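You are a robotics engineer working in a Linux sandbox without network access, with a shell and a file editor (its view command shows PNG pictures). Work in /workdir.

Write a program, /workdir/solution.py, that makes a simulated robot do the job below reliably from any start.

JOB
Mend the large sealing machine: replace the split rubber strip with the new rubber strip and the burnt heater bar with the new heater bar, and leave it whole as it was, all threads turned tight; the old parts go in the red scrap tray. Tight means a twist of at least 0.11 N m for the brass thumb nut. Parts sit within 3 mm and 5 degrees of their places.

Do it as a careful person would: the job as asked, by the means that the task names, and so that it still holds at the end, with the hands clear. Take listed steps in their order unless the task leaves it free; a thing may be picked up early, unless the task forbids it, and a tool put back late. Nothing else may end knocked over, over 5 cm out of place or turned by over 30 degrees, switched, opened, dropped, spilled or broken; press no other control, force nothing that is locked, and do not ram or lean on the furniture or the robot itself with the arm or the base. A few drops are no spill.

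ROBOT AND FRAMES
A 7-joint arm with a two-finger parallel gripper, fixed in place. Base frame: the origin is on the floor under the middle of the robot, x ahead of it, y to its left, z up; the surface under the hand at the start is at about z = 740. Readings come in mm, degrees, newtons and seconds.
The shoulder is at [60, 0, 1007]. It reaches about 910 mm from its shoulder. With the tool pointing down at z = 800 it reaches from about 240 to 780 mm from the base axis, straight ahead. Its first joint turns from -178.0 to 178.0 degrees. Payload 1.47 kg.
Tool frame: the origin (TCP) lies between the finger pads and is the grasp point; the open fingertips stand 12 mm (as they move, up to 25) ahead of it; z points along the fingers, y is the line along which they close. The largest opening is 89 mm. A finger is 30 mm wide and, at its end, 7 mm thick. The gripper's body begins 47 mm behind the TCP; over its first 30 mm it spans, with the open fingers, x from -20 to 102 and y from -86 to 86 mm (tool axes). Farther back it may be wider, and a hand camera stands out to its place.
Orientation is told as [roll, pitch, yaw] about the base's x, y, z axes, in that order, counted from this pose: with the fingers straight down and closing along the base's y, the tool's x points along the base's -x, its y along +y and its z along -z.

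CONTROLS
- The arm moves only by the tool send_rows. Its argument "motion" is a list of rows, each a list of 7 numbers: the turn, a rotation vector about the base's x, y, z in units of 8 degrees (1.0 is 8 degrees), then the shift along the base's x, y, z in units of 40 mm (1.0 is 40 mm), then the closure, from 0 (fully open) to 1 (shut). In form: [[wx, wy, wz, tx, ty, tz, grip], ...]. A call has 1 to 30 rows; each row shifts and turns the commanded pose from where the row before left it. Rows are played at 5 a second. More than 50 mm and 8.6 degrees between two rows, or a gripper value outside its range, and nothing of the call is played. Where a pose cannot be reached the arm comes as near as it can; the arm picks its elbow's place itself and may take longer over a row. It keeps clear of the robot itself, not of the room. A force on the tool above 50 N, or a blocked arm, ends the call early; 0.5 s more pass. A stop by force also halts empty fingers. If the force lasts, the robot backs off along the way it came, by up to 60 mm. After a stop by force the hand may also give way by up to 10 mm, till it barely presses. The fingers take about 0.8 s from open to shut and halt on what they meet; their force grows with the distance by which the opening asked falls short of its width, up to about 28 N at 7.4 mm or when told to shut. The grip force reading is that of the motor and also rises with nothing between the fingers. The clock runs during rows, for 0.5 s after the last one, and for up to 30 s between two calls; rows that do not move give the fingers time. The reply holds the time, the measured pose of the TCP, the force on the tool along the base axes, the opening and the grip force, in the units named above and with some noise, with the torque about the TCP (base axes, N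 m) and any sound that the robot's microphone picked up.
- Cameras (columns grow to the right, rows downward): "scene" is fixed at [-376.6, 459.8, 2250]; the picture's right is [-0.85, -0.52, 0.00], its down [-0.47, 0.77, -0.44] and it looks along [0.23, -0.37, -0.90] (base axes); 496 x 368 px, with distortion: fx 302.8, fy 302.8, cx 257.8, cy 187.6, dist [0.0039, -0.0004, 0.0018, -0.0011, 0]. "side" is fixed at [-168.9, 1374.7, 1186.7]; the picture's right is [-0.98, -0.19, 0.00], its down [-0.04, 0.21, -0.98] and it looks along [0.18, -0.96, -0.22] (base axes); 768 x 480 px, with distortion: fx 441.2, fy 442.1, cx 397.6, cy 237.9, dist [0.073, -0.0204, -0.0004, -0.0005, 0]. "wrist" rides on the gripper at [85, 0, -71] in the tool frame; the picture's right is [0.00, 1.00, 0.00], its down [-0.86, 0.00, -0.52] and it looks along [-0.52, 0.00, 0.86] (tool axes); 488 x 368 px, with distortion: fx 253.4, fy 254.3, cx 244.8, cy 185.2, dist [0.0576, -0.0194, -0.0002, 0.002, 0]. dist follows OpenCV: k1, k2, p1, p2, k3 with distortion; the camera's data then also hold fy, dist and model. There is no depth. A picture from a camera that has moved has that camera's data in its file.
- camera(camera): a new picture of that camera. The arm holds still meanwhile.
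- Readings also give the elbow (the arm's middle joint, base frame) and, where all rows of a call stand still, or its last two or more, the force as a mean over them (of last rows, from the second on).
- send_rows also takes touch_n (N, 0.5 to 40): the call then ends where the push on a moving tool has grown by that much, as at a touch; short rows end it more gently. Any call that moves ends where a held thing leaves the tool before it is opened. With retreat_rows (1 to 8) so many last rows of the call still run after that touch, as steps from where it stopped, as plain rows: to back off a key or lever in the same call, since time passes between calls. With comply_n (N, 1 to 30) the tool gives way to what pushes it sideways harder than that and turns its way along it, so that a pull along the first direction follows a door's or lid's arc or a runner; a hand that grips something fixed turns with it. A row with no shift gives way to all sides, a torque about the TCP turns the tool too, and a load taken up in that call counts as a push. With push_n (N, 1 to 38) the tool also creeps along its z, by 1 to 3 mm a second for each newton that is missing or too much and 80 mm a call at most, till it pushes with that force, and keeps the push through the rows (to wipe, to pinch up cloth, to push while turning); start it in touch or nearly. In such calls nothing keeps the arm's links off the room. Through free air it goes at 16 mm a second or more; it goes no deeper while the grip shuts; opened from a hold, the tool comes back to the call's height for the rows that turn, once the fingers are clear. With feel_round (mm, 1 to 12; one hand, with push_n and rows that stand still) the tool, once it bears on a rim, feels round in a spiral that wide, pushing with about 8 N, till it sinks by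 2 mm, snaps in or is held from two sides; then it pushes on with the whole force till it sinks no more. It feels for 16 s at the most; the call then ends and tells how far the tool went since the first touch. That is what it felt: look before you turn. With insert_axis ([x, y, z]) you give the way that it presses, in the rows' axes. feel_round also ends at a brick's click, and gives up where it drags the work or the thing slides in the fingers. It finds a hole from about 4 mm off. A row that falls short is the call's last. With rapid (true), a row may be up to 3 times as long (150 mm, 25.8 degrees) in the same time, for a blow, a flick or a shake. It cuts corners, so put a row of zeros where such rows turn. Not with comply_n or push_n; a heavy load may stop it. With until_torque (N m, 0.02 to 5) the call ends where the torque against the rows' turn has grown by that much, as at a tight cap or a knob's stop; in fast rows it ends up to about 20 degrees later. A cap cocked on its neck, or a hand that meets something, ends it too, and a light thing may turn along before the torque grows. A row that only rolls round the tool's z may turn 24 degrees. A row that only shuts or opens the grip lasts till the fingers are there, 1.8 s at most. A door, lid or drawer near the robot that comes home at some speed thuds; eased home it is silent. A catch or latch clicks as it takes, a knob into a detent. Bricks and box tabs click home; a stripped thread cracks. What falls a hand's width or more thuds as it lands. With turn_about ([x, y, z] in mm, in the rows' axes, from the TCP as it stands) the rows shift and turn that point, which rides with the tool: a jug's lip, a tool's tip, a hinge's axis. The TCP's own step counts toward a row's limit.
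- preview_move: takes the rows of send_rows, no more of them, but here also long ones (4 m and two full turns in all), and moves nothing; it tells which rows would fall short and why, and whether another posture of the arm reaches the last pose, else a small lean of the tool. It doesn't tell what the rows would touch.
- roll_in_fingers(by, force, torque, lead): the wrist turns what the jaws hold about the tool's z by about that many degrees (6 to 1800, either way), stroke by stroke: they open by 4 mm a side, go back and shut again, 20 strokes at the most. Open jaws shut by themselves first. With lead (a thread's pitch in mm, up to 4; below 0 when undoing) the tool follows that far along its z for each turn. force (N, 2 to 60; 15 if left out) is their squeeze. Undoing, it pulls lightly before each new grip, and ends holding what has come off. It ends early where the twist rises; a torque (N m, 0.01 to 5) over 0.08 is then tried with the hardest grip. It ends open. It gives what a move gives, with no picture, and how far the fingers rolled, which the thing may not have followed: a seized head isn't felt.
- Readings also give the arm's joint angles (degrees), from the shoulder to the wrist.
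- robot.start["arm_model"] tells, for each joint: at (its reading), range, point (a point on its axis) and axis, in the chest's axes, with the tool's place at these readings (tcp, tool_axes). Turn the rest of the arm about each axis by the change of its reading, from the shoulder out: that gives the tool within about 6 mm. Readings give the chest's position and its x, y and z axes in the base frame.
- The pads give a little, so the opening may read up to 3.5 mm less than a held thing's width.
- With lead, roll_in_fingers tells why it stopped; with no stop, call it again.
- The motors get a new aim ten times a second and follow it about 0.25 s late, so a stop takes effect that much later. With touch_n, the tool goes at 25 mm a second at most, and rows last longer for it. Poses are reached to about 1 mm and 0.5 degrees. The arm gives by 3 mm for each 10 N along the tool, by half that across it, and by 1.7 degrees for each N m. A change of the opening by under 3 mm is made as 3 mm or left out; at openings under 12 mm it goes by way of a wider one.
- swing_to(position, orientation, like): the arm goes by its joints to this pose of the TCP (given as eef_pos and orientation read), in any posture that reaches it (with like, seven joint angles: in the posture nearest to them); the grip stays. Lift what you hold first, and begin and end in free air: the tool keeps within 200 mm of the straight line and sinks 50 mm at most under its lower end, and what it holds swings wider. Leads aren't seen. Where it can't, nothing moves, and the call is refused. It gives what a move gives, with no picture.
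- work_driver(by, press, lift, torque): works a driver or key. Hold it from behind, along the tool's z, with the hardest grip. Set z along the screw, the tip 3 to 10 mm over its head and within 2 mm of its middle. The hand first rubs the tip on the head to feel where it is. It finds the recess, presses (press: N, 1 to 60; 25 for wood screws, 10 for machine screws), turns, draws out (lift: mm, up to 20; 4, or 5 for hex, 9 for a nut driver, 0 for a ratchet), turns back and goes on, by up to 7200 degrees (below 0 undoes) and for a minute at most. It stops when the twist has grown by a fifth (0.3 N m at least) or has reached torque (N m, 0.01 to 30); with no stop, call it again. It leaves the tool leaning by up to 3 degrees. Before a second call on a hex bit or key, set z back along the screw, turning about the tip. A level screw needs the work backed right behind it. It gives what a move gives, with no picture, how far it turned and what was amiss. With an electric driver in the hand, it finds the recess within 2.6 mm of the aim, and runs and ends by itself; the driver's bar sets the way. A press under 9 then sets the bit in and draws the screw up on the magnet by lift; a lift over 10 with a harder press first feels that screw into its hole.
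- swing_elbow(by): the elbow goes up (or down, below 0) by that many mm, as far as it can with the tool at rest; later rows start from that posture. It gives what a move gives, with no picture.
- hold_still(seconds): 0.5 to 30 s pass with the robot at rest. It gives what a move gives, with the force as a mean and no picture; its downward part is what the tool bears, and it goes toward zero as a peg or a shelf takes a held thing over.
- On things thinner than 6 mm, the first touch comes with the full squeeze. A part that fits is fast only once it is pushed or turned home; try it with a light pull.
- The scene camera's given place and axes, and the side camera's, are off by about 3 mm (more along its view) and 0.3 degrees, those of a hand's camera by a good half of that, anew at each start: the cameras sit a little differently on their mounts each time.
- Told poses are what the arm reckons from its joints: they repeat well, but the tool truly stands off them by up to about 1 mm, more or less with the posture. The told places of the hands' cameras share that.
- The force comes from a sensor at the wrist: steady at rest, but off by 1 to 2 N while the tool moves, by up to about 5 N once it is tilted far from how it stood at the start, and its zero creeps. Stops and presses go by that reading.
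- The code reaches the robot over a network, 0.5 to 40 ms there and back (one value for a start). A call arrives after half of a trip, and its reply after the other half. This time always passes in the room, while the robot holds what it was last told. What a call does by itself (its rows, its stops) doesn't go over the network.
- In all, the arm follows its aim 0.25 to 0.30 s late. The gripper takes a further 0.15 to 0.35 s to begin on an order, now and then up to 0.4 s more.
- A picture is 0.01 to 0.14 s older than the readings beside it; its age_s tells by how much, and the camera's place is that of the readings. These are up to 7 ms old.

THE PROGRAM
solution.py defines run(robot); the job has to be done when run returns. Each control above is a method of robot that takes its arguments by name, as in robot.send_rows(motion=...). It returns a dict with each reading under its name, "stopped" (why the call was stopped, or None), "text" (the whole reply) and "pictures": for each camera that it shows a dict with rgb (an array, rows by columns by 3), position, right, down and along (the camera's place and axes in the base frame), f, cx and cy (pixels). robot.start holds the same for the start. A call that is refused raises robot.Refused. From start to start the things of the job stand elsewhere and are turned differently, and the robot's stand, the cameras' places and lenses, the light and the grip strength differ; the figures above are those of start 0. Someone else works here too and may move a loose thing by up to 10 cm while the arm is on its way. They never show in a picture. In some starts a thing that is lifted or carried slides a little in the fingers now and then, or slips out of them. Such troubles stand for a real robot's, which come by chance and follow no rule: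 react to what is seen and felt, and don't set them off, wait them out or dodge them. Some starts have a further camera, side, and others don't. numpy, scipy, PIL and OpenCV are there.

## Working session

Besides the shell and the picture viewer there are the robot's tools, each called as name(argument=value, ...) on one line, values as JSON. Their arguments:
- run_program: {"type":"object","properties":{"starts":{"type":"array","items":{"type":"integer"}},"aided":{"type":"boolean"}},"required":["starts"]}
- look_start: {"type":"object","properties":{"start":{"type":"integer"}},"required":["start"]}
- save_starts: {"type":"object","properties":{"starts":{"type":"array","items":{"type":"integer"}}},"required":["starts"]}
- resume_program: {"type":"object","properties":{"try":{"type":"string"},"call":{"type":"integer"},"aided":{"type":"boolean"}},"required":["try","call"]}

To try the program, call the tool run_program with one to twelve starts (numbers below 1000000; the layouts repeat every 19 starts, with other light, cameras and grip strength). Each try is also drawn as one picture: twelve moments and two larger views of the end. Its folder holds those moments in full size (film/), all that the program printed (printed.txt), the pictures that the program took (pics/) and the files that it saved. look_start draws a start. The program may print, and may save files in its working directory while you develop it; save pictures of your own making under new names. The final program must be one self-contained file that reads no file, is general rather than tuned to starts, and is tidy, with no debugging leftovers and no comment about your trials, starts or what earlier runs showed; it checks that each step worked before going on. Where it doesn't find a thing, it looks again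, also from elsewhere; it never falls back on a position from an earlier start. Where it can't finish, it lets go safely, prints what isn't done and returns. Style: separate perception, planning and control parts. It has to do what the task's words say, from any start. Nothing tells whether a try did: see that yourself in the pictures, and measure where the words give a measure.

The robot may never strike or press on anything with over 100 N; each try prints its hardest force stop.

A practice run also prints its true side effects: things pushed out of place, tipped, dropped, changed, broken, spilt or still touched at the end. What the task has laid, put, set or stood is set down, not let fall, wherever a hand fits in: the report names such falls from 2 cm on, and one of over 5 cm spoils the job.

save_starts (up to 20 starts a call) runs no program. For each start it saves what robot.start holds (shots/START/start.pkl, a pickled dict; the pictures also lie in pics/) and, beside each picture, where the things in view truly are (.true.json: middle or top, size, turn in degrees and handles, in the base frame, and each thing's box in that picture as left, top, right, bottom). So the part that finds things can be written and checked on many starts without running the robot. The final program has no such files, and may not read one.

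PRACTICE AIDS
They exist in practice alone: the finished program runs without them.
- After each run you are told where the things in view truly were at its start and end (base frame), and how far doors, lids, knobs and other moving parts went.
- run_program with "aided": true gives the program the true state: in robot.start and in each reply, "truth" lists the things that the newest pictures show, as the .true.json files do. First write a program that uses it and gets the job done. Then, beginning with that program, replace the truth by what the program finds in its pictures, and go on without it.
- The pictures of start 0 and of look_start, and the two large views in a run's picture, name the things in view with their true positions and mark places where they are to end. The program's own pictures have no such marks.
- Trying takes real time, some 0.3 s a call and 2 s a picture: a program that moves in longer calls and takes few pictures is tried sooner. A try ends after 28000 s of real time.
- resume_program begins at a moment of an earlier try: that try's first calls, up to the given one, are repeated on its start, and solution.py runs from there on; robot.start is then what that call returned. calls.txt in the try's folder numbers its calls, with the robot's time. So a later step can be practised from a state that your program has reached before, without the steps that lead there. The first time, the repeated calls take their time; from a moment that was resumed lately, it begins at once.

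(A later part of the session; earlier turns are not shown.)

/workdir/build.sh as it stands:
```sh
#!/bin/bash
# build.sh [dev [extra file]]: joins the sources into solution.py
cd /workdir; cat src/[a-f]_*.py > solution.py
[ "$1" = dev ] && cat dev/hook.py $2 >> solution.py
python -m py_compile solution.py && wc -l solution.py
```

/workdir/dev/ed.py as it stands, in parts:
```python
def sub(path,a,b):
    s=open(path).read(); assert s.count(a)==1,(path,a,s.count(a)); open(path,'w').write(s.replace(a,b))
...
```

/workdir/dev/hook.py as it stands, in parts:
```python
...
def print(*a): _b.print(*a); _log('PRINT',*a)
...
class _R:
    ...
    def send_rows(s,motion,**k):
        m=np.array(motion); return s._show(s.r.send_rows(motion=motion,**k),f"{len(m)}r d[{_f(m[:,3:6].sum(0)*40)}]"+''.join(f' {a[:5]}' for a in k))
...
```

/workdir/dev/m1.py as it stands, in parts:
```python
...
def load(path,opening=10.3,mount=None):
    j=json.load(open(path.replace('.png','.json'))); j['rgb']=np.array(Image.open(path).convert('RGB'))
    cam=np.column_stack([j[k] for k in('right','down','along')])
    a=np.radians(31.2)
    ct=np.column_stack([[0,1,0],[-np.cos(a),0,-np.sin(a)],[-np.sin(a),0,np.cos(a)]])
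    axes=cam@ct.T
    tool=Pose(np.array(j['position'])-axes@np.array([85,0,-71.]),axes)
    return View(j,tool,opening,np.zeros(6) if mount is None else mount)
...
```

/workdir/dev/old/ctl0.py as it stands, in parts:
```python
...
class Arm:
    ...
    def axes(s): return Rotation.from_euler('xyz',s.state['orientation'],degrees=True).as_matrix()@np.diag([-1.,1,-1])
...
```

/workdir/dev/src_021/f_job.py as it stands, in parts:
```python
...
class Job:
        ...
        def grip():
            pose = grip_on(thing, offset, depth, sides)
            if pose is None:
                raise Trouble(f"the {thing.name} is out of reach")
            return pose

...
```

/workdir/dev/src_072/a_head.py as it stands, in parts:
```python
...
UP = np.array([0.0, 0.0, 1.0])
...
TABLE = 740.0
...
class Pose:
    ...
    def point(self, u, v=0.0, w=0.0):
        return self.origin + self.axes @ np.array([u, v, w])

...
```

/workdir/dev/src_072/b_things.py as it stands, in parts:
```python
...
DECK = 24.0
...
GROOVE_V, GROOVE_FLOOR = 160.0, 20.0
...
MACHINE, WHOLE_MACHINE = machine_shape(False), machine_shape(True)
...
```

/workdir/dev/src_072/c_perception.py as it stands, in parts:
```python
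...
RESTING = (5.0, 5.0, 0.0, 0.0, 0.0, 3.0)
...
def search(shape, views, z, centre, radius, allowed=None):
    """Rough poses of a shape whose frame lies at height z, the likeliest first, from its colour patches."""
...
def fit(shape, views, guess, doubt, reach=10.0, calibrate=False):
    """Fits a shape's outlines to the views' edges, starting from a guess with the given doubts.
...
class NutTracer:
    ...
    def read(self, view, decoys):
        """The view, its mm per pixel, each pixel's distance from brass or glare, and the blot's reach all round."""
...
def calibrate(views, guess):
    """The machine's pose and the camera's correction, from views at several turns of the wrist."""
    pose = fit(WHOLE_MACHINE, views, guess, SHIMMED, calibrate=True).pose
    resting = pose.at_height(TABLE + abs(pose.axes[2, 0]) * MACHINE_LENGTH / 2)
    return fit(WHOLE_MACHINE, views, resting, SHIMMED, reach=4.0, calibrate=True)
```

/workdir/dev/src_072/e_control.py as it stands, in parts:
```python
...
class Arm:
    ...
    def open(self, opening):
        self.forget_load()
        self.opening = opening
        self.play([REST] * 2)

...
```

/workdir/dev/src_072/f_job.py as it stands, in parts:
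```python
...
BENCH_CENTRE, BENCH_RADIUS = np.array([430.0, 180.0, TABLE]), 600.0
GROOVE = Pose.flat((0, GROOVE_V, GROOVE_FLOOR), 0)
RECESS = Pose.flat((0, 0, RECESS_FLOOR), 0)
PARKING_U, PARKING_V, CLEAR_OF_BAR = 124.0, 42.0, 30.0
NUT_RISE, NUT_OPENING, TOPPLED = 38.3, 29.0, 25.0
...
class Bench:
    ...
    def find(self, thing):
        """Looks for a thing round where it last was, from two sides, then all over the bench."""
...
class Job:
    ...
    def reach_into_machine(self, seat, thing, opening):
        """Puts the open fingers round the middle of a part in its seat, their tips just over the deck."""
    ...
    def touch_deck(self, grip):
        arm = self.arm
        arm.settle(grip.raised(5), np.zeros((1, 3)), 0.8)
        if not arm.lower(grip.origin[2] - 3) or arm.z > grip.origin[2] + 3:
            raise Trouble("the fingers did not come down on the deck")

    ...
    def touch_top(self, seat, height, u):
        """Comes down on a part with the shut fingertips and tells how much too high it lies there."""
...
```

```bash
cd /workdir && ./build.sh; cut -c1-215 runs/073_start217/log.txt | sed -n '55,100p'; echo ...; sed -n '/> feel_into/,$p' runs/073_start217/log.txt | cut -c1-215 | head -110
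```

```text
2095 solution.py
 > spot 740.0 600.0
    fit v5 n5 foot0 0.99 0.98 m0.54 z740.0 
    fit v5 n5 foot1 0.80 0.69 m2.14 z740.0 
    fit v5 n5 foot-1 0.65 0.64 m2.69 z740.0 
    fit v5 n5 foot2 0.71 0.51 m3.08 z740.0 
 < spot True new heater bar 513.9 86.8 740.0 y8.2 p-0.0 foot 0 TRUE 515 88 746 y8 t0 740 753
STEP 1 at call 38
> scrap split strip
 > pry_out_strip
  > reach_into_machine split strip 24
   . #39 2r d[0.0 0.0 0.0] t73 p 431.8 490.5 850.0 o -0.4 0.0 -0.1 F 0.0 -0.1 0.3 T 0.01 -0.01 0.00 w 23.5 q3 38 q7 -111   
   . #40 25r d[161.5 -63.6 -3.0] t79 p 593.5 426.6 846.6 o 0.4 0.2 -89.7 F 0.3 0.2 0.2 T -0.03 0.03 -0.01 w 23.5 q3 18 q7 -45   
   . #41 2r d[0.0 0.0 0.0] t80 p 593.5 426.7 846.7 o 0.4 0.2 -89.7 F 0.3 0.1 0.2 T -0.01 0.03 -0.01 w 23.5 q3 18 q7 -45   
     view 13
   > machine_here
      fit v13 n1 foot0 1.00 1.00 m0.29 z741.1 
   < machine_here local -0.51 -0.50 -0.00 -0.05
   . #43 7r d[-0.5 -59.0 -42.1] t82 p 592.7 368.0 804.8 o 0.2 0.6 -90.2 F 0.3 0.2 0.6 T -0.03 0.03 -0.01 w 23.5 q3 18 q7 -47   
   . #44 2r d[0.3 -0.3 -9.2] t83 p 593.5 367.7 795.3 o 0.2 0.6 -90.1 F -0.2 0.2 0.4 T -0.02 -0.04 0.00 w 23.5 q3 18 q7 -47   
   . #45 7r d[0.0 0.0 -7.7] touch t85 p 593.4 368.0 789.9 o 0.1 0.6 -90.1 F 0.0 0.2 1.0 T -0.04 0.01 0.00 w 23.5 q3 18 q7 -47 stopped in row 7: the force on the tool chang  
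  . #46 2r d[0.0 0.0 0.0] t87 p 593.8 368.0 790.1 o 0.2 0.6 -90.1 F 2.4 0.8 0.4 T -0.01 -0.06 0.04 w 11.1 q3 18 q7 -47   
  . #47 1r d[0.0 0.0 0.0] turn_ t87 p 593.5 366.7 792.4 o 0.1 2.2 -89.9 F 0.6 0.5 1.6 T -0.02 0.01 0.02 w 10.7 q3 19 q7 -48  {'heard': 'pop'} 
  . #48 2r d[0.0 0.0 0.0] t89 p 593.1 366.9 790.4 o 0.1 2.3 -89.9 F 0.3 0.3 0.3 T -0.04 0.03 0.00 w 23.9 q3 19 q7 -48   
  . #49 2r d[-0.1 0.8 5.2] t90 p 592.7 367.9 795.8 o 0.1 0.8 -90.5 F 0.3 0.1 0.3 T -0.01 0.02 0.00 w 23.9 q3 18 q7 -47   
  . #50 7r d[0.0 0.0 -8.2] touch t92 p 593.0 367.8 789.9 o 0.1 0.7 -90.5 F 0.2 0.0 1.0 T -0.01 0.01 -0.01 w 23.9 q3 18 q7 -47 stopped in row 6: the force on the tool chang  
  . #51 2r d[0.0 0.0 1.0] t93 p 592.7 367.8 790.9 o 0.1 0.8 -90.5 F 0.4 0.1 0.3 T -0.02 0.02 0.00 w 23.9 q3 18 q7 -47   
  . #52 2r d[0.0 0.0 0.0] t94 p 593.5 367.8 791.0 o 0.1 0.8 -90.2 F 0.7 0.1 0.6 T 0.00 0.00 0.07 w 11.1 q3 18 q7 -47   
  . #53 7r d[0.0 0.0 12.0] touch t96 p 593.2 367.8 803.6 o 0.2 0.8 -90.3 F 0.1 0.1 0.0 T -0.02 0.00 -0.01 w 11.1 q3 18 q7 -47   
 > lay_in_slot
  > lay_on_tray 4.0
   . #54 30r d[-46.7 -365.9 17.8] t103 p 546.7 1.3 820.8 o 0.0 -0.1 -179.4 F 0.1 0.0 0.1 T -0.01 -0.01 -0.01 w 10.7 q3 3 q7 0   TRUE 546 1 799 y-179 t0 791 807
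   . #55 5r d[0.0 0.0 0.0] t104 p 546.7 1.5 820.7 o 0.0 -0.1 -179.2 F 0.1 0.2 0.1 T -0.02 0.00 -0.01 w 10.7 q3 3 q7 0   TRUE 546 1 799 y-179 t0 791 807
   . #56 2r d[0.0 0.0 0.0] t105 p 546.7 1.5 820.7 o 0.0 -0.1 -179.2 F 0.0 0.2 0.1 T -0.02 -0.01 -0.01 w 10.7 q3 3 q7 0   TRUE 546 1 799 y-179 t0 791 807
     view 14
   > follow
      fit v14 n1 foot0 0.83 1.00 m0.51 z740.0 
      fit v14 n1 foot0 0.83 1.00 m0.51 z740.0 
   < follow 0.9 scrap tray 546.5 -25.8 740.0 y0.7 p-0.0 foot 0 TRUE 548 -24 751 y-90 t0 740 762
   . #58 3r d[-0.2 -0.3 -25.3] t106 p 546.3 1.9 795.4 o 0.2 0.1 -179.4 F 0.0 0.2 0.2 T -0.02 0.00 -0.01 w 10.7 q3 2 q7 1   TRUE 546 2 774 y-180 t0 766 781
   > set_down 4.0
    . #59 19r d[0.0 0.0 -26.0] touch t111 p 546.8 1.7 772.5 o 0.1 0.3 -179.4 F 0.7 0.2 0.8 T -0.02 -0.05 -0.01 w 10.7 q3 2 q7 1 stopped in row 19: the force on the tool chan  TRUE 547 1 751 y-180 t0 744 758
    . #60 2r d[0.0 0.0 0.0] t112 p 546.7 1.7 772.5 o 0.1 0.3 -179.4 F 0.2 0.3 0.5 T -0.04 0.03 0.00 w 18.1 q3 2 q7 1   
    . #61 2r d[0.0 0.0 20.0] t113 p 546.7 1.7 793.0 o 0.1 0.3 -179.4 F 0.1 0.0 0.2 T -0.01 0.00 0.00 w 18.1 q3 2 q7 1   
STEP 2 at call 61
> fit_strip
 > fetch new strip
...
 > feel_into 4.0 1.3 2.0
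  > sight
   . #84 13r d[-105.0 122.1 40.6] t161 p 593.2 407.3 823.9 o 0.1 0.7 -89.9 F 0.0 0.1 -0.2 T -0.03 0.00 -0.01 w 10.5 q3 18 q7 -46   TRUE 594 407 799 y-90 t1 790 807
   . #85 2r d[0.0 0.0 0.0] t162 p 593.2 407.2 824.0 o 0.1 0.7 -89.9 F -0.1 0.0 -0.1 T -0.02 -0.02 0.00 w 10.5 q3 18 q7 -46   TRUE 594 407 799 y-90 t1 790 807
     view 19
   > machine_here
      fit v19 n1 foot0 1.00 1.00 m0.23 z741.1 
   < machine_here local -1.05 -0.91 -0.00 -0.27
  > touch_beside 4.0 2.0
   . #87 3r d[4.4 -39.0 0.0] t163 p 597.8 368.5 824.4 o 0.4 0.3 -90.3 F 0.1 0.5 -0.2 T -0.08 0.02 0.00 w 10.5 q3 18 q7 -48   TRUE 598 368 799 y-90 t2 792 807
   . #88 10r d[0.0 0.0 -21.5] touch t166 p 598.1 368.8 802.9 o 0.4 0.3 -90.3 F 0.0 0.5 -0.1 T -0.06 0.01 -0.01 w 10.7 q3 18 q7 -47   TRUE 598 368 778 y-90 t2 770 785
   . #89 14r d[0.0 0.0 -9.0] touch t168 p 597.9 369.1 797.5 o 0.4 0.5 -90.3 F -0.2 0.4 0.9 T 0.04 -0.03 -0.01 w 10.7 q3 17 q7 -47 stopped in row 12: the force on the tool chan  TRUE 598 368 772 y-90 t2 764 780
  . #90 3r d[0.0 0.0 5.0] t170 p 597.6 368.5 802.1 o 0.4 0.3 -90.3 F 0.1 0.4 -0.2 T -0.05 0.03 -0.01 w 10.7 q3 18 q7 -47   TRUE 598 368 777 y-90 t2 769 784
  . #91 2r d[-5.0 -0.3 -1.6] t171 p 592.9 368.8 801.1 o 0.4 0.3 -90.3 F 0.1 0.4 -0.1 T -0.06 0.01 0.00 w 10.7 q3 18 q7 -47   TRUE 593 368 776 y-90 t2 768 784
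  . #92 4r d[-0.3 -0.6 -0.6] t172 p 592.0 368.0 800.4 o -0.2 0.4 -90.3 F 0.1 0.4 0.0 T -0.07 0.03 -0.01 w 10.7 q3 18 q7 -47   TRUE 592 367 775 y-90 t1 768 783
  . #93 4r d[0.6 0.2 0.1] t173 p 593.1 368.2 799.8 o 0.5 0.3 -90.3 F 0.1 0.6 -0.2 T -0.08 0.02 -0.02 w 10.7 q3 18 q7 -47   TRUE 594 367 774 y-90 t1 766 781
  . #94 4r d[-0.5 0.0 0.7] t175 p 592.9 367.8 800.7 o -0.2 0.4 -90.3 F 0.3 0.4 -0.1 T -0.06 0.05 -0.01 w 10.7 q3 18 q7 -47   TRUE 593 367 774 y-90 t0 767 782
  . #95 11r d[0.0 0.0 -6.5] touch t177 p 592.8 368.1 798.1 o -0.2 0.3 -90.2 F 0.2 0.3 1.0 T -0.08 0.03 0.01 w 10.7 q3 18 q7 -47 stopped in row 8: the force on the tool chang  TRUE 593 367 772 y-90 t0 764 779
  . #96 3r d[0.0 0.0 4.4] t178 p 592.5 367.7 802.8 o -0.2 0.4 -90.3 F 0.1 0.3 0.0 T -0.03 0.02 0.00 w 10.7 q3 18 q7 -47   TRUE 593 367 776 y-90 t0 769 784
  . #97 2r d[0.1 0.5 -2.3] t179 p 592.9 368.3 800.4 o 0.2 0.7 -90.3 F 0.1 0.3 0.1 T -0.04 0.03 -0.01 w 10.7 q3 18 q7 -47   TRUE 593 368 774 y-90 t1 766 782
  . #98 4r d[-0.3 -0.1 0.1] t180 p 592.7 368.4 800.5 o 0.5 0.3 -89.8 F 0.1 0.4 -0.1 T -0.05 0.02 -0.01 w 10.7 q3 18 q7 -47   TRUE 593 368 774 y-90 t1 766 782
  . #99 4r d[-0.1 -0.2 0.0] t182 p 592.1 368.2 800.3 o 0.2 0.0 -90.3 F -0.1 0.1 0.0 T -0.01 -0.01 -0.01 w 10.7 q3 18 q7 -47   TRUE 592 367 774 y-90 t0 767 781
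  . #100 4r d[0.5 0.0 0.2] t183 p 593.0 368.2 800.2 o 0.2 0.7 -90.2 F 0.2 0.5 0.2 T -0.07 0.05 -0.01 w 10.7 q3 18 q7 -47   TRUE 593 368 774 y-90 t1 766 782
  . #101 10r d[0.0 0.0 -6.0] touch t185 p 593.0 368.4 798.7 o 0.2 0.6 -90.3 F 0.1 0.6 0.4 T -0.12 0.02 -0.02 w 10.7 q3 18 q7 -47 stopped in row 5: the force on the tool chang  TRUE 593 368 772 y-90 t1 764 780
  . #102 2r d[0.0 0.0 3.8] t186 p 592.6 368.2 803.2 o 0.2 0.7 -90.2 F 0.0 0.4 0.1 T -0.06 0.00 -0.01 w 10.7 q3 18 q7 -47   TRUE 593 368 777 y-90 t1 769 785
  . #103 2r d[-0.5 0.1 -2.7] t186 p 592.3 367.5 800.0 o 0.2 0.7 -90.3 F -0.1 0.4 0.0 T -0.05 0.00 -0.01 w 10.7 q3 18 q7 -47   TRUE 593 367 773 y-90 t1 765 782
  . #104 4r d[-0.2 0.8 0.5] t188 p 592.5 368.6 800.3 o 0.1 0.0 -90.3 F 0.1 0.4 -0.1 T -0.07 0.02 -0.01 w 10.7 q3 18 q7 -47   TRUE 593 368 774 y-90 t0 767 781
  . #105 4r d[-0.4 -0.3 0.2] t189 p 592.1 368.2 800.4 o 0.2 0.7 -90.3 F 0.1 0.2 0.3 T -0.04 0.03 -0.01 w 10.7 q3 18 q7 -47   TRUE 592 368 774 y-90 t1 766 782
  . #106 10r d[0.0 0.0 -6.2] touch t191 p 592.0 368.8 798.5 o 0.1 0.6 -90.3 F 0.0 0.4 0.5 T -0.10 0.01 -0.01 w 10.7 q3 18 q7 -47 stopped in row 5: the force on the tool chang  TRUE 592 368 772 y-90 t1 764 780
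  . #107 2r d[0.0 0.0 4.0] t192 p 591.9 368.6 802.8 o 0.2 0.7 -90.2 F -0.1 0.3 -0.1 T -0.04 -0.01 -0.02 w 10.7 q3 18 q7 -47   TRUE 592 368 776 y-90 t1 768 785
  . #108 2r d[1.2 0.1 -2.3] t193 p 593.3 368.6 800.4 o 0.1 0.0 -90.3 F -0.1 0.4 0.2 T -0.06 -0.02 -0.01 w 10.7 q3 18 q7 -47   TRUE 594 368 774 y-90 t0 767 781
  . #109 10r d[0.0 0.0 -6.2] touch t195 p 593.9 369.1 795.9 o 0.1 0.3 -90.1 F 0.0 -0.5 1.1 T 0.13 -0.01 0.10 w 10.7 q3 18 q7 -47 stopped in row 10: the force on the tool chan  TRUE 594 368 770 y-90 t0 762 777
 . #110 7r d[0.0 0.0 -5.4] touch t196 p 593.9 369.1 795.9 o 0.1 0.2 -90.1 F 0.0 -0.6 0.9 T 0.15 -0.01 0.10 w 10.7 q3 18 q7 -47 stopped in row 4: the force on the tool chang  TRUE 594 368 770 y-90 t0 762 777
 . #111 2r d[0.0 0.0 -2.0] t197 p 594.0 369.1 795.6 o 0.0 0.3 -90.1 F -1.1 -1.6 3.3 T 0.18 0.07 0.09 w 10.7 q3 18 q7 -47   TRUE 594 368 769 y-90 t0 762 777
 . #112 2r d[0.0 0.0 -2.0] t198 p 594.2 369.2 795.4 o 0.0 0.4 -90.0 F -2.4 -2.9 6.7 T 0.18 0.15 0.13 w 11.1 q3 18 q7 -47   TRUE 594 368 769 y-90 t0 762 777
 . #113 2r d[0.0 0.0 -2.0] t199 p 594.4 369.2 795.4 o 0.0 0.4 -90.0 F -3.4 -3.4 8.0 T 0.15 0.16 0.15 w 11.1 q3 18 q7 -47   TRUE 594 368 769 y-90 t0 761 777
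 . #114 2r d[0.0 0.0 -2.0] t200 p 594.1 369.0 795.0 o 0.0 0.3 -90.0 F -4.6 -4.4 10.7 T 0.10 0.20 0.16 w 11.1 q3 18 q7 -47   TRUE 595 368 769 y-90 t0 761 777
 . #115 2r d[0.0 0.0 -2.0] t201 p 593.9 368.1 794.3 o 0.1 0.4 -90.0 F -5.4 -5.4 12.6 T 0.09 0.27 0.12 w 11.1 q3 18 q7 -47  {'heard': 'snap'} TRUE 594 368 768 y-90 t0 760 776
 . #116 2r d[0.0 0.0 7.4] t202 p 593.8 368.1 794.5 o 0.2 0.3 -90.0 F -0.8 -2.4 2.7 T 0.19 0.03 0.14 w 11.1 q3 18 q7 -47   TRUE 594 368 768 y-90 t0 760 776
 . #117 2r d[0.0 0.0 0.0] t204 p 593.3 369.1 793.4 o 0.2 0.3 -90.0 F 0.3 0.0 0.3 T 0.00 0.05 -0.01 w 23.9 q3 18 q7 -47   
STEP 3 at call 117
> press_strip
   height_errors -0.69 -0.69 machine 433.67 367.55 741.06 -0.40 0.19
 > touch_top 14.0 80
  . #118 2r d[0.0 0.0 17.1] t205 p 593.4 369.3 810.3 o 0.1 0.2 -90.0 F 0.0 0.2 0.3 T -0.03 0.01 -0.01 w 23.9 q3 18 q7 -47   
  . #119 2r d[0.0 0.0 0.0] t206 p 593.3 369.4 810.3 o 0.1 0.2 -90.0 F 0.0 0.3 0.2 T -0.04 0.00 -0.01 w 0.0 q3 18 q7 -47   
  . #120 8r d[0.2 -82.2 -3.8] t208 p 594.3 287.1 806.7 o 0.1 0.2 -90.0 F 0.0 0.3 0.1 T -0.04 0.00 -0.02 w 0.0 q3 18 q7 -53   
  . #121 9r d[0.0 0.0 -11.2] touch t210 p 594.4 287.2 798.7 o 0.1 0.2 -90.0 F -0.1 0.1 0.8 T -0.04 0.01 -0.01 w 0.0 q3 18 q7 -53 stopped in row 8: the force on the tool chang  
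 < touch_top 0.16
 . #122 2r d[0.0 0.0 -2.0] t212 p 594.6 287.3 798.6 o 0.2 0.3 -90.0 F -1.0 -0.5 3.8 T 0.00 0.04 0.01 w 0.0 q3 18 q7 -53   
 . #123 2r d[0.0 0.0 -2.0] t212 p 594.6 287.3 798.5 o 0.3 0.4 -89.9 F -1.6 -0.6 6.5 T 0.01 0.04 0.02 w 0.0 q3 18 q7 -53   
 . #124 2r d[0.0 0.0 -2.0] t213 p 594.7 287.3 798.3 o 0.3 0.4 -89.9 F -2.8 -1.4 9.3 T -0.01 0.11 0.02 w 0.0 q3 18 q7 -53   
 . #125 2r d[0.0 0.0 -2.0] t214 p 594.8 287.3 798.2 o 0.3 0.4 -89.9 F -4.9 -2.6 13.2 T -0.03 0.15 0.02 w 0.0 q3 18 q7 -53   
 . #126 2r d[0.0 0.0 6.5] t215 p 594.5 287.2 798.6 o 0.2 0.3 -90.0 F 0.7 1.2 2.9 T 0.03 -0.02 -0.02 w 0.0 q3 18 q7 -53   
   height_errors -0.69 -0.69 machine 433.67 367.55 741.06 -0.40 0.19
 > touch_top 14.0 -80
  . #127 2r d[0.0 0.0 13.1] t216 p 593.4 286.5 809.2 o 0.1 0.2 -90.0 F -0.1 0.1 -0.1 T -0.02 -0.01 -0.01 w 0.0 q3 18 q7 -53   
  . #128 2r d[1.1 0.7 2.5] t217 p 595.3 287.5 812.3 o 0.4 0.5 -90.0 F -0.1 0.4 0.4 T -0.05 -0.01 -0.01 w 0.0 q3 18 q7 -53   
  . #129 2r d[0.0 0.0 0.0] t218 p 595.3 287.5 812.1 o 0.4 0.5 -90.0 F -0.1 0.3 0.4 T -0.03 -0.01 -0.01 w 0.0 q3 18 q7 -53   
  . #130 9r d[-1.9 159.7 -4.4] t220 p 593.1 447.0 808.0 o 0.3 0.4 -90.1 F 0.1 0.2 0.3 T -0.03 0.01 -0.02 w 0.0 q3 17 q7 -43   
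  . #131 9r d[0.0 0.0 -11.3] touch t223 p 593.0 447.0 799.6 o 0.3 0.4 -90.1 F -0.3 0.2 1.0 T -0.05 -0.02 -0.02 w 0.0 q3 17 q7 -43 stopped in row 8: the force on the tool chang  
 < touch_top -0.06
 . #132 2r d[0.0 0.0 -2.0] t224 p 593.1 447.1 799.5 o 0.4 0.4 -90.1 F -1.0 -0.1 3.1 T -0.11 -0.01 -0.02 w 0.0 q3 17 q7 -43   
 . #133 2r d[0.0 0.0 -2.0] t225 p 593.4 447.2 799.4 o 0.4 0.4 -90.2 F -1.9 -1.1 5.8 T -0.13 0.03 -0.03 w 0.0 q3 17 q7 -43   
 . #134 2r d[0.0 0.0 -2.0] t226 p 593.4 447.2 799.3 o 0.5 0.5 -90.2 F -2.1 -1.0 7.9 T -0.17 0.01 -0.03 w 0.0 q3 17 q7 -43   
 . #135 2r d[0.0 0.0 -2.0] t226 p 593.9 447.1 799.5 o 0.6 0.4 -90.2 F -3.2 -2.0 10.4 T -0.22 0.03 -0.04 w 0.0 q3 17 q7 -43   
 . #136 2r d[0.0 0.0 6.9] t228 p 593.7 446.8 799.8 o 0.4 0.5 -90.1 F 1.1 1.5 2.6 T -0.07 -0.03 -0.01 w 0.0 q3 17 q7 -43   
STEP 4 at call 136
> gauge_nuts
   height_errors -0.69 -0.69 machine 433.67 367.55 741.06 -0.40 0.19
 > touch_top 22.0 -122.0
  . #137 2r d[0.0 0.0 20.6] t228 p 592.6 447.5 819.0 o 0.3 0.4 -90.1 F 0.2 0.4 0.4 T -0.04 0.04 -0.01 w 0.0 q3 17 q7 -43   
  . #138 2r d[1.1 -0.7 1.4] t229 p 594.3 446.8 820.1 o 0.3 0.4 -90.1 F 0.0 0.3 0.2 T -0.02 0.01 -0.01 w 0.0 q3 17 q7 -44   
  . #139 2r d[0.0 0.0 0.0] t230 p 594.2 446.7 820.2 o 0.3 0.4 -90.1 F 0.0 0.2 0.1 T -0.02 0.01 -0.02 w 0.0 q3 17 q7 -44   
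  . #140 10r d[-160.8 42.4 -3.8] t233 p 432.8 488.9 817.3 o 0.3 0.4 -90.1 F 0.2 0.4 0.5 T -0.05 0.02 -0.02 w 0.0 q3 20 q7 -28   
  . #141 9r d[0.0 0.0 -11.9] touch t235 p 432.9 488.9 808.9 o 0.3 0.4 -90.1 F 0.0 0.0 1.6 T -0.04 0.01 -0.02 w 0.0 q3 20 q7 -28 stopped in row 8: the force on the tool chang  
 < touch_top 0.49
   height_errors -0.69 -0.69 machine 433.67 367.55 741.06 -0.40 0.19
 > touch_top 22.0 122.0
  . #142 2r d[0.0 0.0 9.8] t236 p 432.9 489.0 818.8 o 0.3 0.5 -90.1 F 0.2 0.6 0.4 T -0.08 0.03 -0.02 w 0.0 q3 20 q7 -28   
  . #143 2r d[0.0 0.0 0.0] t237 p 432.8 489.0 818.8 o 0.3 0.4 -90.1 F 0.2 0.6 0.1 T -0.09 0.02 -0.03 w 0.0 q3 20 q7 -28   
  . #144 12r d[0.7 -243.9 -4.1] t240 p 433.6 245.3 814.7 o 0.0 0.3 -89.5 F 0.2 0.3 0.4 T -0.05 0.05 -0.02 w 0.0 q3 21 q7 -53   
  . #145 9r d[0.0 0.0 -11.0] touch t242 p 433.9 245.3 807.3 o 0.0 0.3 -89.5 F -0.2 0.1 0.9 T -0.06 0.00 -0.01 w 0.0 q3 21 q7 -52 stopped in row 7: the force on the tool chang  
 < touch_top 0.59
> withdraw
 . #146 10r d[-22.7 -14.9 192.7] t244 p 411.1 230.2 1000.1 o 0.1 0.2 -89.6 F 0.2 0.5 0.3 T -0.06 0.02 -0.03 w 0.0 q3 20 q7 -61   
```

```bash
cd /workdir && sed -n '38,56p' runs/072_start217/calls.txt | tr '\n' ';'; echo; sed -n '126,200p' runs/072_start217/calls.txt | awk '{printf "%s:%.1f ", $1, $2-p; p=$2}'; echo; python - <<'E'
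import sys; sys.path.insert(0,'dev'); sys.path.insert(0,'.')
from m1 import *
ns=sorted(glob.glob('runs/072_start217/pics/*_wrist.png')); print([n[-13:-10] for n in ns])
vs=[load(n,88.8) for n in ns[1:6]]
g=search(MACHINE,vs,TABLE,BENCH_CENTRE,BENCH_RADIUS)
close=[load(n,88.8,vs[0].mount) for n in ns[6:13]]
guess=fit(WHOLE_MACHINE,close[:1],g[0][1],RESTING).pose
r=calibrate(close,guess); m=r.pose; print(m.origin,m.yaw,m.axes[2,:2]*57.3,vs[0].mount)
for u in (80,0,-80): print(u,m.point(u,GROOVE_V,DECK),m.point(u,GROOVE_V,34)+UP*24.2)
E
cat > solution.py <<'E'
def run(robot):
    s=robot.start
    print({k:s[k] for k in ('clock','eef_pos','orientation','wrist_force','width','stopped')}, s.get('heard'))
    for t in s.get('truth',[]):
        if 'strip' in t['name']: print(t)
E
```

```text
38 64.6 s camera;39 75.4 s send_rows;40 80.9 s send_rows;41 81.9 s send_rows;42 81.9 s camera;43 83.9 s send_rows;44 84.9 s send_rows;45 86.4 s send_rows;46 87.9 s send_rows;47 88.7 s send_rows;48 89.5 s send_rows;49 90.2 s send_rows;50 91.0 s send_rows;51 91.7 s send_rows;52 92.6 s send_rows;53 93.3 s send_rows;54 94.1 s send_rows;55 95.7 s send_rows;56 97.2 s send_rows;
126:216.9 127:1.3 128:1.1 129:0.9 130:1.0 131:0.9 132:1.0 133:1.0 134:0.9 135:1.4 136:0.9 137:1.4 138:2.1 139:2.5 140:1.0 141:1.0 142:0.9 143:1.0 144:0.9 145:1.0 146:1.0 147:2.3 148:2.2 149:0.9 150:1.0 151:0.9 152:1.0 153:1.0 154:0.9 155:1.0 156:0.9 157:2.6 158:2.4 159:0.9 160:1.0 161:0.9 162:1.0 163:0.9 164:1.0 165:1.0 166:0.9 167:2.4 168:2.4 169:0.9 170:1.0 171:0.9 172:1.0 173:1.0 174:0.9 175:1.0 176:0.9 177:2.4 178:2.5 179:0.9 180:1.0 181:0.9 182:1.0 183:1.0 184:0.9 185:1.0 186:2.3 187:2.5 188:1.0 189:0.9 190:1.0 191:1.0 192:0.9 193:1.0 194:0.9 195:1.0 196:2.3 197:2.4 198:1.0 199:0.9 200:1.0 
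['000', '006', '009', '013', '016', '020', '024', '027', '031', '035', '039', '043', '047', '053', '080', '090', '095', '101', '104', '115']
[433.72506851 367.49923072 740.95026856] -90.0128575106721 [-0.36259898  0.20675169] [ 1.04330901  0.77269998  1.27069411 -0.09682419  0.12326228  0.12032759]
80 [593.61943658 287.30942295 765.02070251] [593.58333934 287.24615066 799.22043719]
0 [593.63738869 367.30781913 765.5269489 ] [593.60129145 367.24454684 799.72668358]
-80 [593.6553408  447.30621532 766.0331953 ] [593.61924356 447.24294303 800.23292997]
```

resume_program(try="072_start217", call=139, aided=true)

```text
start 217: the program ran to its end; ended at 233 s after 0 calls; force stops 0; side effects: vs strip is still touched; picture: runs/074_start217/film.png
truly, at the start (base frame, mm): large vacuum sealer middle [462.0, 368.0, 759.0], turned -90.0 degrees; new heater bar middle [515.0, 88.0, 746.0], turned 8.0 degrees; brass thumb nut middle [434.0, 489.0, 776.0], turned -90.0 degrees; brass thumb nut middle [434.0, 245.0, 774.0], turned -90.0 degrees; foam ring middle [476.0, 368.0, 769.0], turned -90.0 degrees; foam ring middle [552.0, 368.0, 769.0], turned -90.0 degrees; new rubber strip middle [699.0, 285.0, 747.0], turned -92.0 degrees; split rubber strip middle [594.0, 368.0, 768.0], turned -90.0 degrees; burnt heater bar middle [434.0, 368.0, 769.0], turned -90.0 degrees; scrap top [548.0, -24.0, 744.0], turned -90.0 degrees; red scrap tray middle [548.0, -24.0, 751.0], turned -90.0 degrees
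truly, at the end (base frame, mm): large vacuum sealer middle [462.0, 368.0, 759.0], turned -90.0 degrees; new heater bar middle [537.0, 149.0, 746.0], turned 11.0 degrees; brass thumb nut middle [434.0, 489.0, 776.0], turned -90.0 degrees; brass thumb nut middle [434.0, 245.0, 774.0], turned -90.0 degrees; foam ring middle [476.0, 368.0, 769.0], turned -90.0 degrees; foam ring middle [552.0, 368.0, 769.0], turned -90.0 degrees; new rubber strip middle [594.0, 368.0, 768.0], turned -90.0 degrees; split rubber strip middle [547.0, 1.0, 751.0], turned -179.0 degrees; burnt heater bar middle [434.0, 368.0, 769.0], turned -90.0 degrees; large sealer lid middle [565.0, 368.0, 753.0], turned to 180.0 degrees (shut 0.0, open 180.0); white card box lid flap middle [513.0, 519.0, 741.0], turned to -0.2 degrees (shut 90.0, open 0.0); leaflet middle [860.0, 163.0, 873.0], turned -102.0 degrees; white card box left lid wing middle [604.0, 598.0, 742.0], turned to 0.1 degrees (shut 90.0, open 0.0); green carton middle [683.0, 590.0, 748.0], turned -85.0 degrees; red scrap tray middle [548.0, -24.0, 751.0], turned -90.0 degrees; white card box lid middle [513.0, 600.0, 742.0], turned to -0.0 degrees (shut 90.0, open 0.0)
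truly, parts that move: white card box right lid wing turns from 90 (shut) to 0 (open) degrees: -0 at the start, -0 to -0 on the way, 0 at the end; large sealer lid turns from 0 (shut) to 180 (open) degrees: 180 at the start, 179.9 to 180 on the way, 180 at the end; white card box lid flap turns from 90 (shut) to 0 (open) degrees: -0.2 at the start, -0.3 to -0.1 on the way, -0.2 at the end; white card box lid turns from 90 (shut) to 0 (open) degrees: 0 at the start, 0 to 0 on the way, -0 at the end; white card box left lid wing turns from 90 (shut) to 0 (open) degrees: 0 at the start, 0 to 0.1 on the way, 0.1 at the end; white card box right back ear turns from 90 (shut) to 0 (open) degrees: -0 at the start, -0 to -0 on the way, -0 at the end
{'clock': 233.3, 'eef_pos': [594.0, 287.8, 798.6], 'orientation': [0.3, 0.2, -90.2], 'wrist_force': [-0.2, 0.5, 0.8], 'width': 0.0, 'stopped': "stopped in row 9: the force on the tool changed by as much as was asked; the commanded pose now lies on the row's line, as far along as the tool got"} None
{'name': 'new rubber strip', 'centre': [594.0, 368.0, 768.0], 'size': [210.0, 11.0, 14.0], 'yaw': -90.0, 'tilt': 1, 'foot_top_z': [760.0, 776.0]}
{'name': 'split rubber strip', 'centre': [547.0, 1.0, 751.0], 'size': [210.0, 11.0, 14.0], 'yaw': -179.0, 'tilt': 0, 'foot_top_z': [744.0, 758.0]}
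```

```bash
cd /workdir && ./build.sh && md5sum solution.py
```

```text
2095 solution.py
72da0fbf1d31c10067b979ff06466253  solution.py
```

```bash
cd /workdir && sed -n '54,80p' runs/072_start217/calls.txt | awk '{printf "%s:%.1f ", $1, $2-p; p=$2}'; cat > solution.py <<'E'
def run(robot):
    s=robot.start
    print({k:s[k] for k in ('clock','eef_pos','orientation','wrist_force','ft_torque','width','stopped')}, s.get('heard'))
    for t in s.get('truth',[]):
        if 'split' in t['name']: print(t)
    g=1-24/88.8
    for i in range(3):
        s=robot.send_rows(motion=[[0,0,0,0,0,-1/40,g]]*4+[[0]*6+[g]],touch_n=2.0)
        print({k:s[k] for k in ('clock','eef_pos','wrist_force','ft_torque','stopped')})
E
```

```text
54:94.1 55:1.6 56:1.5 57:1.4 58:1.0 59:1.3 60:2.0 61:6.5 62:1.6 63:1.0 64:0.0 65:1.2 66:3.9 67:1.9 68:1.0 69:1.6 70:5.7 71:1.0 72:0.0 73:6.7 74:3.3 75:1.0 76:0.0 77:1.6 78:6.6 79:3.0 80:0.9 
```

resume_program(try="072_start217", call=45, aided=true)

```text
start 217: the program ran to its end; ended at 90 s after 3 calls; force stops 0; side effects: vs gasket lid is still touched; picture: runs/075_start217/film.png
truly, at the start (base frame, mm): large vacuum sealer middle [462.0, 368.0, 759.0], turned -90.0 degrees; new heater bar middle [515.0, 88.0, 746.0], turned 8.0 degrees; brass thumb nut middle [434.0, 489.0, 776.0], turned -90.0 degrees; brass thumb nut middle [434.0, 245.0, 774.0], turned -90.0 degrees; foam ring middle [476.0, 368.0, 769.0], turned -90.0 degrees; foam ring middle [552.0, 368.0, 769.0], turned -90.0 degrees; new rubber strip middle [699.0, 285.0, 747.0], turned -92.0 degrees; split rubber strip middle [594.0, 368.0, 768.0], turned -90.0 degrees; burnt heater bar middle [434.0, 368.0, 769.0], turned -90.0 degrees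; scrap top [548.0, -24.0, 744.0], turned -90.0 degrees; red scrap tray middle [548.0, -24.0, 751.0], turned -90.0 degrees
truly, at the end (base frame, mm): large vacuum sealer middle [462.0, 368.0, 759.0], turned -90.0 degrees; new heater bar middle [515.0, 88.0, 746.0], turned 8.0 degrees; brass thumb nut middle [434.0, 489.0, 776.0], turned -90.0 degrees; brass thumb nut middle [434.0, 245.0, 774.0], turned -90.0 degrees; foam ring middle [476.0, 368.0, 769.0], turned -90.0 degrees; foam ring middle [552.0, 368.0, 769.0], turned -90.0 degrees; new rubber strip middle [699.0, 285.0, 747.0], turned -92.0 degrees; split rubber strip middle [594.0, 368.0, 768.0], turned -90.0 degrees; burnt heater bar middle [434.0, 368.0, 769.0], turned -90.0 degrees; large sealer lid middle [565.0, 368.0, 753.0], turned to 180.0 degrees (shut 0.0, open 180.0); white card box lid flap middle [513.0, 519.0, 741.0], turned to -0.2 degrees (shut 90.0, open 0.0); white card box left lid wing middle [604.0, 598.0, 742.0], turned to 0.0 degrees (shut 90.0, open 0.0); green carton middle [683.0, 590.0, 748.0], turned -85.0 degrees; white card box lid middle [513.0, 600.0, 742.0], turned to -0.0 degrees (shut 90.0, open 0.0); white card box right lid wing middle [422.0, 598.0, 742.0], turned to -0.0 degrees (shut 90.0, open 0.0); white card box left back ear middle [614.0, 686.0, 742.0], turned to 0.0 degrees (shut 90.0, open 0.0)
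truly, parts that move: white card box right lid wing turns from 90 (shut) to 0 (open) degrees: -0 at the start, -0 to -0 on the way, -0 at the end; large sealer lid turns from 0 (shut) to 180 (open) degrees: 180 at the start, 180 to 180 on the way, 180 at the end; white card box lid flap turns from 90 (shut) to 0 (open) degrees: -0.2 at the start, -0.2 to -0.2 on the way, -0.2 at the end; white card box lid turns from 90 (shut) to 0 (open) degrees: 0 at the start, 0 to 0 on the way, -0 at the end; white card box left lid wing turns from 90 (shut) to 0 (open) degrees: 0 at the start, 0 to 0 on the way, 0 at the end; white card box right back ear turns from 90 (shut) to 0 (open) degrees: -0 at the start, -0 to -0 on the way, -0 at the end; white card box left back ear turns from 90 (shut) to 0 (open) degrees: 0 at the start, 0 to 0 on the way, 0 at the end
{'clock': 86.4, 'eef_pos': [592.0, 368.0, 792.3], 'orientation': [0.4, 0.1, -90.1], 'wrist_force': [0.0, 0.1, 1.0], 'ft_torque': [-0.03, 0.02, 0.0], 'width': 23.5, 'stopped': "stopped in row 5: the force on the tool changed by as much as was asked; the commanded pose now lies on the row's line, as far along as the tool got"} None
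{'name': 'split rubber strip', 'centre': [594.0, 368.0, 768.0], 'size': [210.0, 11.0, 14.0], 'yaw': -90.0, 'tilt': 0, 'foot_top_z': [760.0, 776.0]}
{'clock': 87.6, 'eef_pos': [592.0, 368.0, 792.3], 'wrist_force': [0.0, 0.1, 1.2], 'ft_torque': [-0.04, 0.01, 0.0], 'stopped': "stopped in row 4: the force on the tool changed by as much as was asked; the commanded pose now lies on the row's line, as far along as the tool got"}
{'clock': 88.8, 'eef_pos': [591.9, 367.9, 792.3], 'wrist_force': [0.0, 0.3, 1.1], 'ft_torque': [-0.05, 0.02, 0.0], 'stopped': "stopped in row 3: the force on the tool changed by as much as was asked; the commanded pose now lies on the row's line, as far along as the tool got"}
{'clock': 90.0, 'eef_pos': [591.9, 367.9, 792.3], 'wrist_force': [0.1, 0.0, 1.1], 'ft_torque': [-0.01, 0.02, 0.0], 'stopped': "stopped in row 3: the force on the tool changed by as much as was asked; the commanded pose now lies on the row's line, as far along as the tool got"}
```

```bash
cd /workdir && ./build.sh && md5sum solution.py
```

```text
2095 solution.py
72da0fbf1d31c10067b979ff06466253  solution.py
```

```bash
cd /workdir && python - <<'E'
import glob,re,pickle,os,numpy as np
rows=[]
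for f in sorted(glob.glob('runs/*/log.txt')):
    d=os.path.dirname(f)
    if not os.path.exists(d+'/state3.pkl'): continue
    try: j=pickle.load(open(d+'/state3.pkl','rb')).get('job',{})
    except Exception as e: continue
    e=j.get('height_errors',j.get('deck_error'))
    if e is None: continue
    e=float(np.mean(e)); t=open(f).read()
    a=t.find('> press_strip'); 
    if a<0: continue
    v=[float(x) for x in re.findall(r'< touch_top (-?[\d.]+)',t[a:])[:4]]
    if len(v)<2: continue
    g='gauge_nuts' in t
    rows.append((d[5:],e,v[0],v[1],*(v[2:4] if g and len(v)>3 else (np.nan,np.nan))))
A=np.array([r[1:] for r in rows]); print(len(A))
def st(n,x): x=x[~np.isnan(x)]; print(f'{n:28s} n{len(x)} mean {x.mean():.2f} sd {x.std():.2f} min {x.min():.2f} max {x.max():.2f}')
st('deck',A[:,0]); st('strip rel deck',A[:,1:3].ravel()); st('strip rel model',(A[:,1:3]+A[:,:1]).ravel()); st('nuts rel deck',A[:,3:5].ravel()); st('nuts rel model',(A[:,3:5]+A[:,:1]).ravel())
print(np.sort(A[:,0]).round(1))
E
grep -n "height_errors\|open(24)\|, 24)" src/f_job.py
```

```text
52
deck                         n52 mean 0.08 sd 0.52 min -1.25 max 2.20
strip rel deck               n104 mean -0.06 sd 0.20 min -0.52 max 0.56
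strip rel model              n104 mean 0.02 sd 0.56 min -1.63 max 2.32
nuts rel deck                n20 mean -0.01 sd 0.34 min -0.48 max 0.59
nuts rel model               n20 mean 0.08 sd 0.25 min -0.36 max 0.67
[-1.3 -0.8 -0.8 -0.7 -0.5 -0.4 -0.4 -0.4 -0.3 -0.3 -0.2 -0.2 -0.2 -0.2
 -0.2 -0.2 -0.2 -0.2 -0.1 -0.1 -0.1 -0.   0.   0.   0.1  0.1  0.1  0.1
  0.1  0.1  0.1  0.1  0.2  0.3  0.3  0.3  0.4  0.4  0.4  0.4  0.5  0.5
  0.5  0.5  0.5  0.6  0.6  0.6  0.6  0.7  0.8  2.2]
268:        self.height_errors = np.zeros(2)
458:        error = np.interp(u, (-STUD_U, STUD_U), self.height_errors)
499:        grip = self.reach_into_machine(GROOVE, strip, 24)
500:        self.height_errors[:] = arm.z - grip.origin[2]
508:        arm.open(24)
554:        arm.open(24)
610:        self.height_errors += errors
```

```bash
cd /workdir && python - <<'E'
exec(open('dev/ed.py').read())
sub(F,'''        grip = self.reach_into_machine(GROOVE, strip, 24)
        self.height_errors[:] = arm.z - grip.origin[2]
''','''        grip = self.reach_into_machine(GROOVE, strip, STRIP_OPENING)
''')
sub(F,'''        arm.open(24)
        self.touch_deck(grip)''','''        arm.open(STRIP_OPENING)
        self.touch_deck(grip)''')
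sub(F,'''        arm.open(24)

    def press_strip(self):
        errors = []
''','''        arm.open(STRIP_OPENING)

    def press_strip(self):
        """Presses on both halves of the strip, and judges their height by the bare deck beyond its end."""
        self.height_errors += self.touch_top(GROOVE, DECK - GROOVE_FLOOR, BARE_DECK_U)
        errors = []
''')
sub(F,'''PARKING_U, PARKING_V''','''STRIP_OPENING, BARE_DECK_U = 20.0, 125.5
PARKING_U, PARKING_V''') if open(F).read().count('PARKING_U, PARKING_V')==1 else sub(F,'''PARKING_U, PARKING_V, CLEAR_OF_BAR =''','''STRIP_OPENING, BARE_DECK_U = 20.0, 125.5
PARKING_U, PARKING_V, CLEAR_OF_BAR =''')
E
sed -n 1,20p src/f_job.py; ./build.sh dev
```

```text
# ---------------------------------------------------------------- the job

NEAR_ROUND = survey_poses(470, (75, 50, 25, 0, -20))
FAR_ROUND = survey_poses(560, (-70, -45, -15, 12, 38, 62, 90, 105))
BENCH_CENTRE, BENCH_RADIUS = np.array([430.0, 180.0, TABLE]), 600.0
GROOVE = Pose.flat((0, GROOVE_V, GROOVE_FLOOR), 0)
RECESS = Pose.flat((0, 0, RECESS_FLOOR), 0)
STRIP_OPENING, BARE_DECK_U = 20.0, 125.5
PARKING_U, PARKING_V, CLEAR_OF_BAR = 124.0, 42.0, 30.0
NUT_RISE, NUT_OPENING, TOPPLED = 38.3, 29.0, 25.0
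AT_THREAD_START = Pose(UP * (NUT_RISE - 4.4), DOWNWARD)
FAINT, CLEAR = 0.2, 0.37
ELBOW_SLACK = 70.0
BEDDED = 1.3
SNUG, TIGHT, VERY_TIGHT = 0.04, 0.13, 0.27
STRIP_SLOTS, BAR_SLOTS = (-27, -19), (1, 14, 28, -14, -28)


2192 solution.py
```

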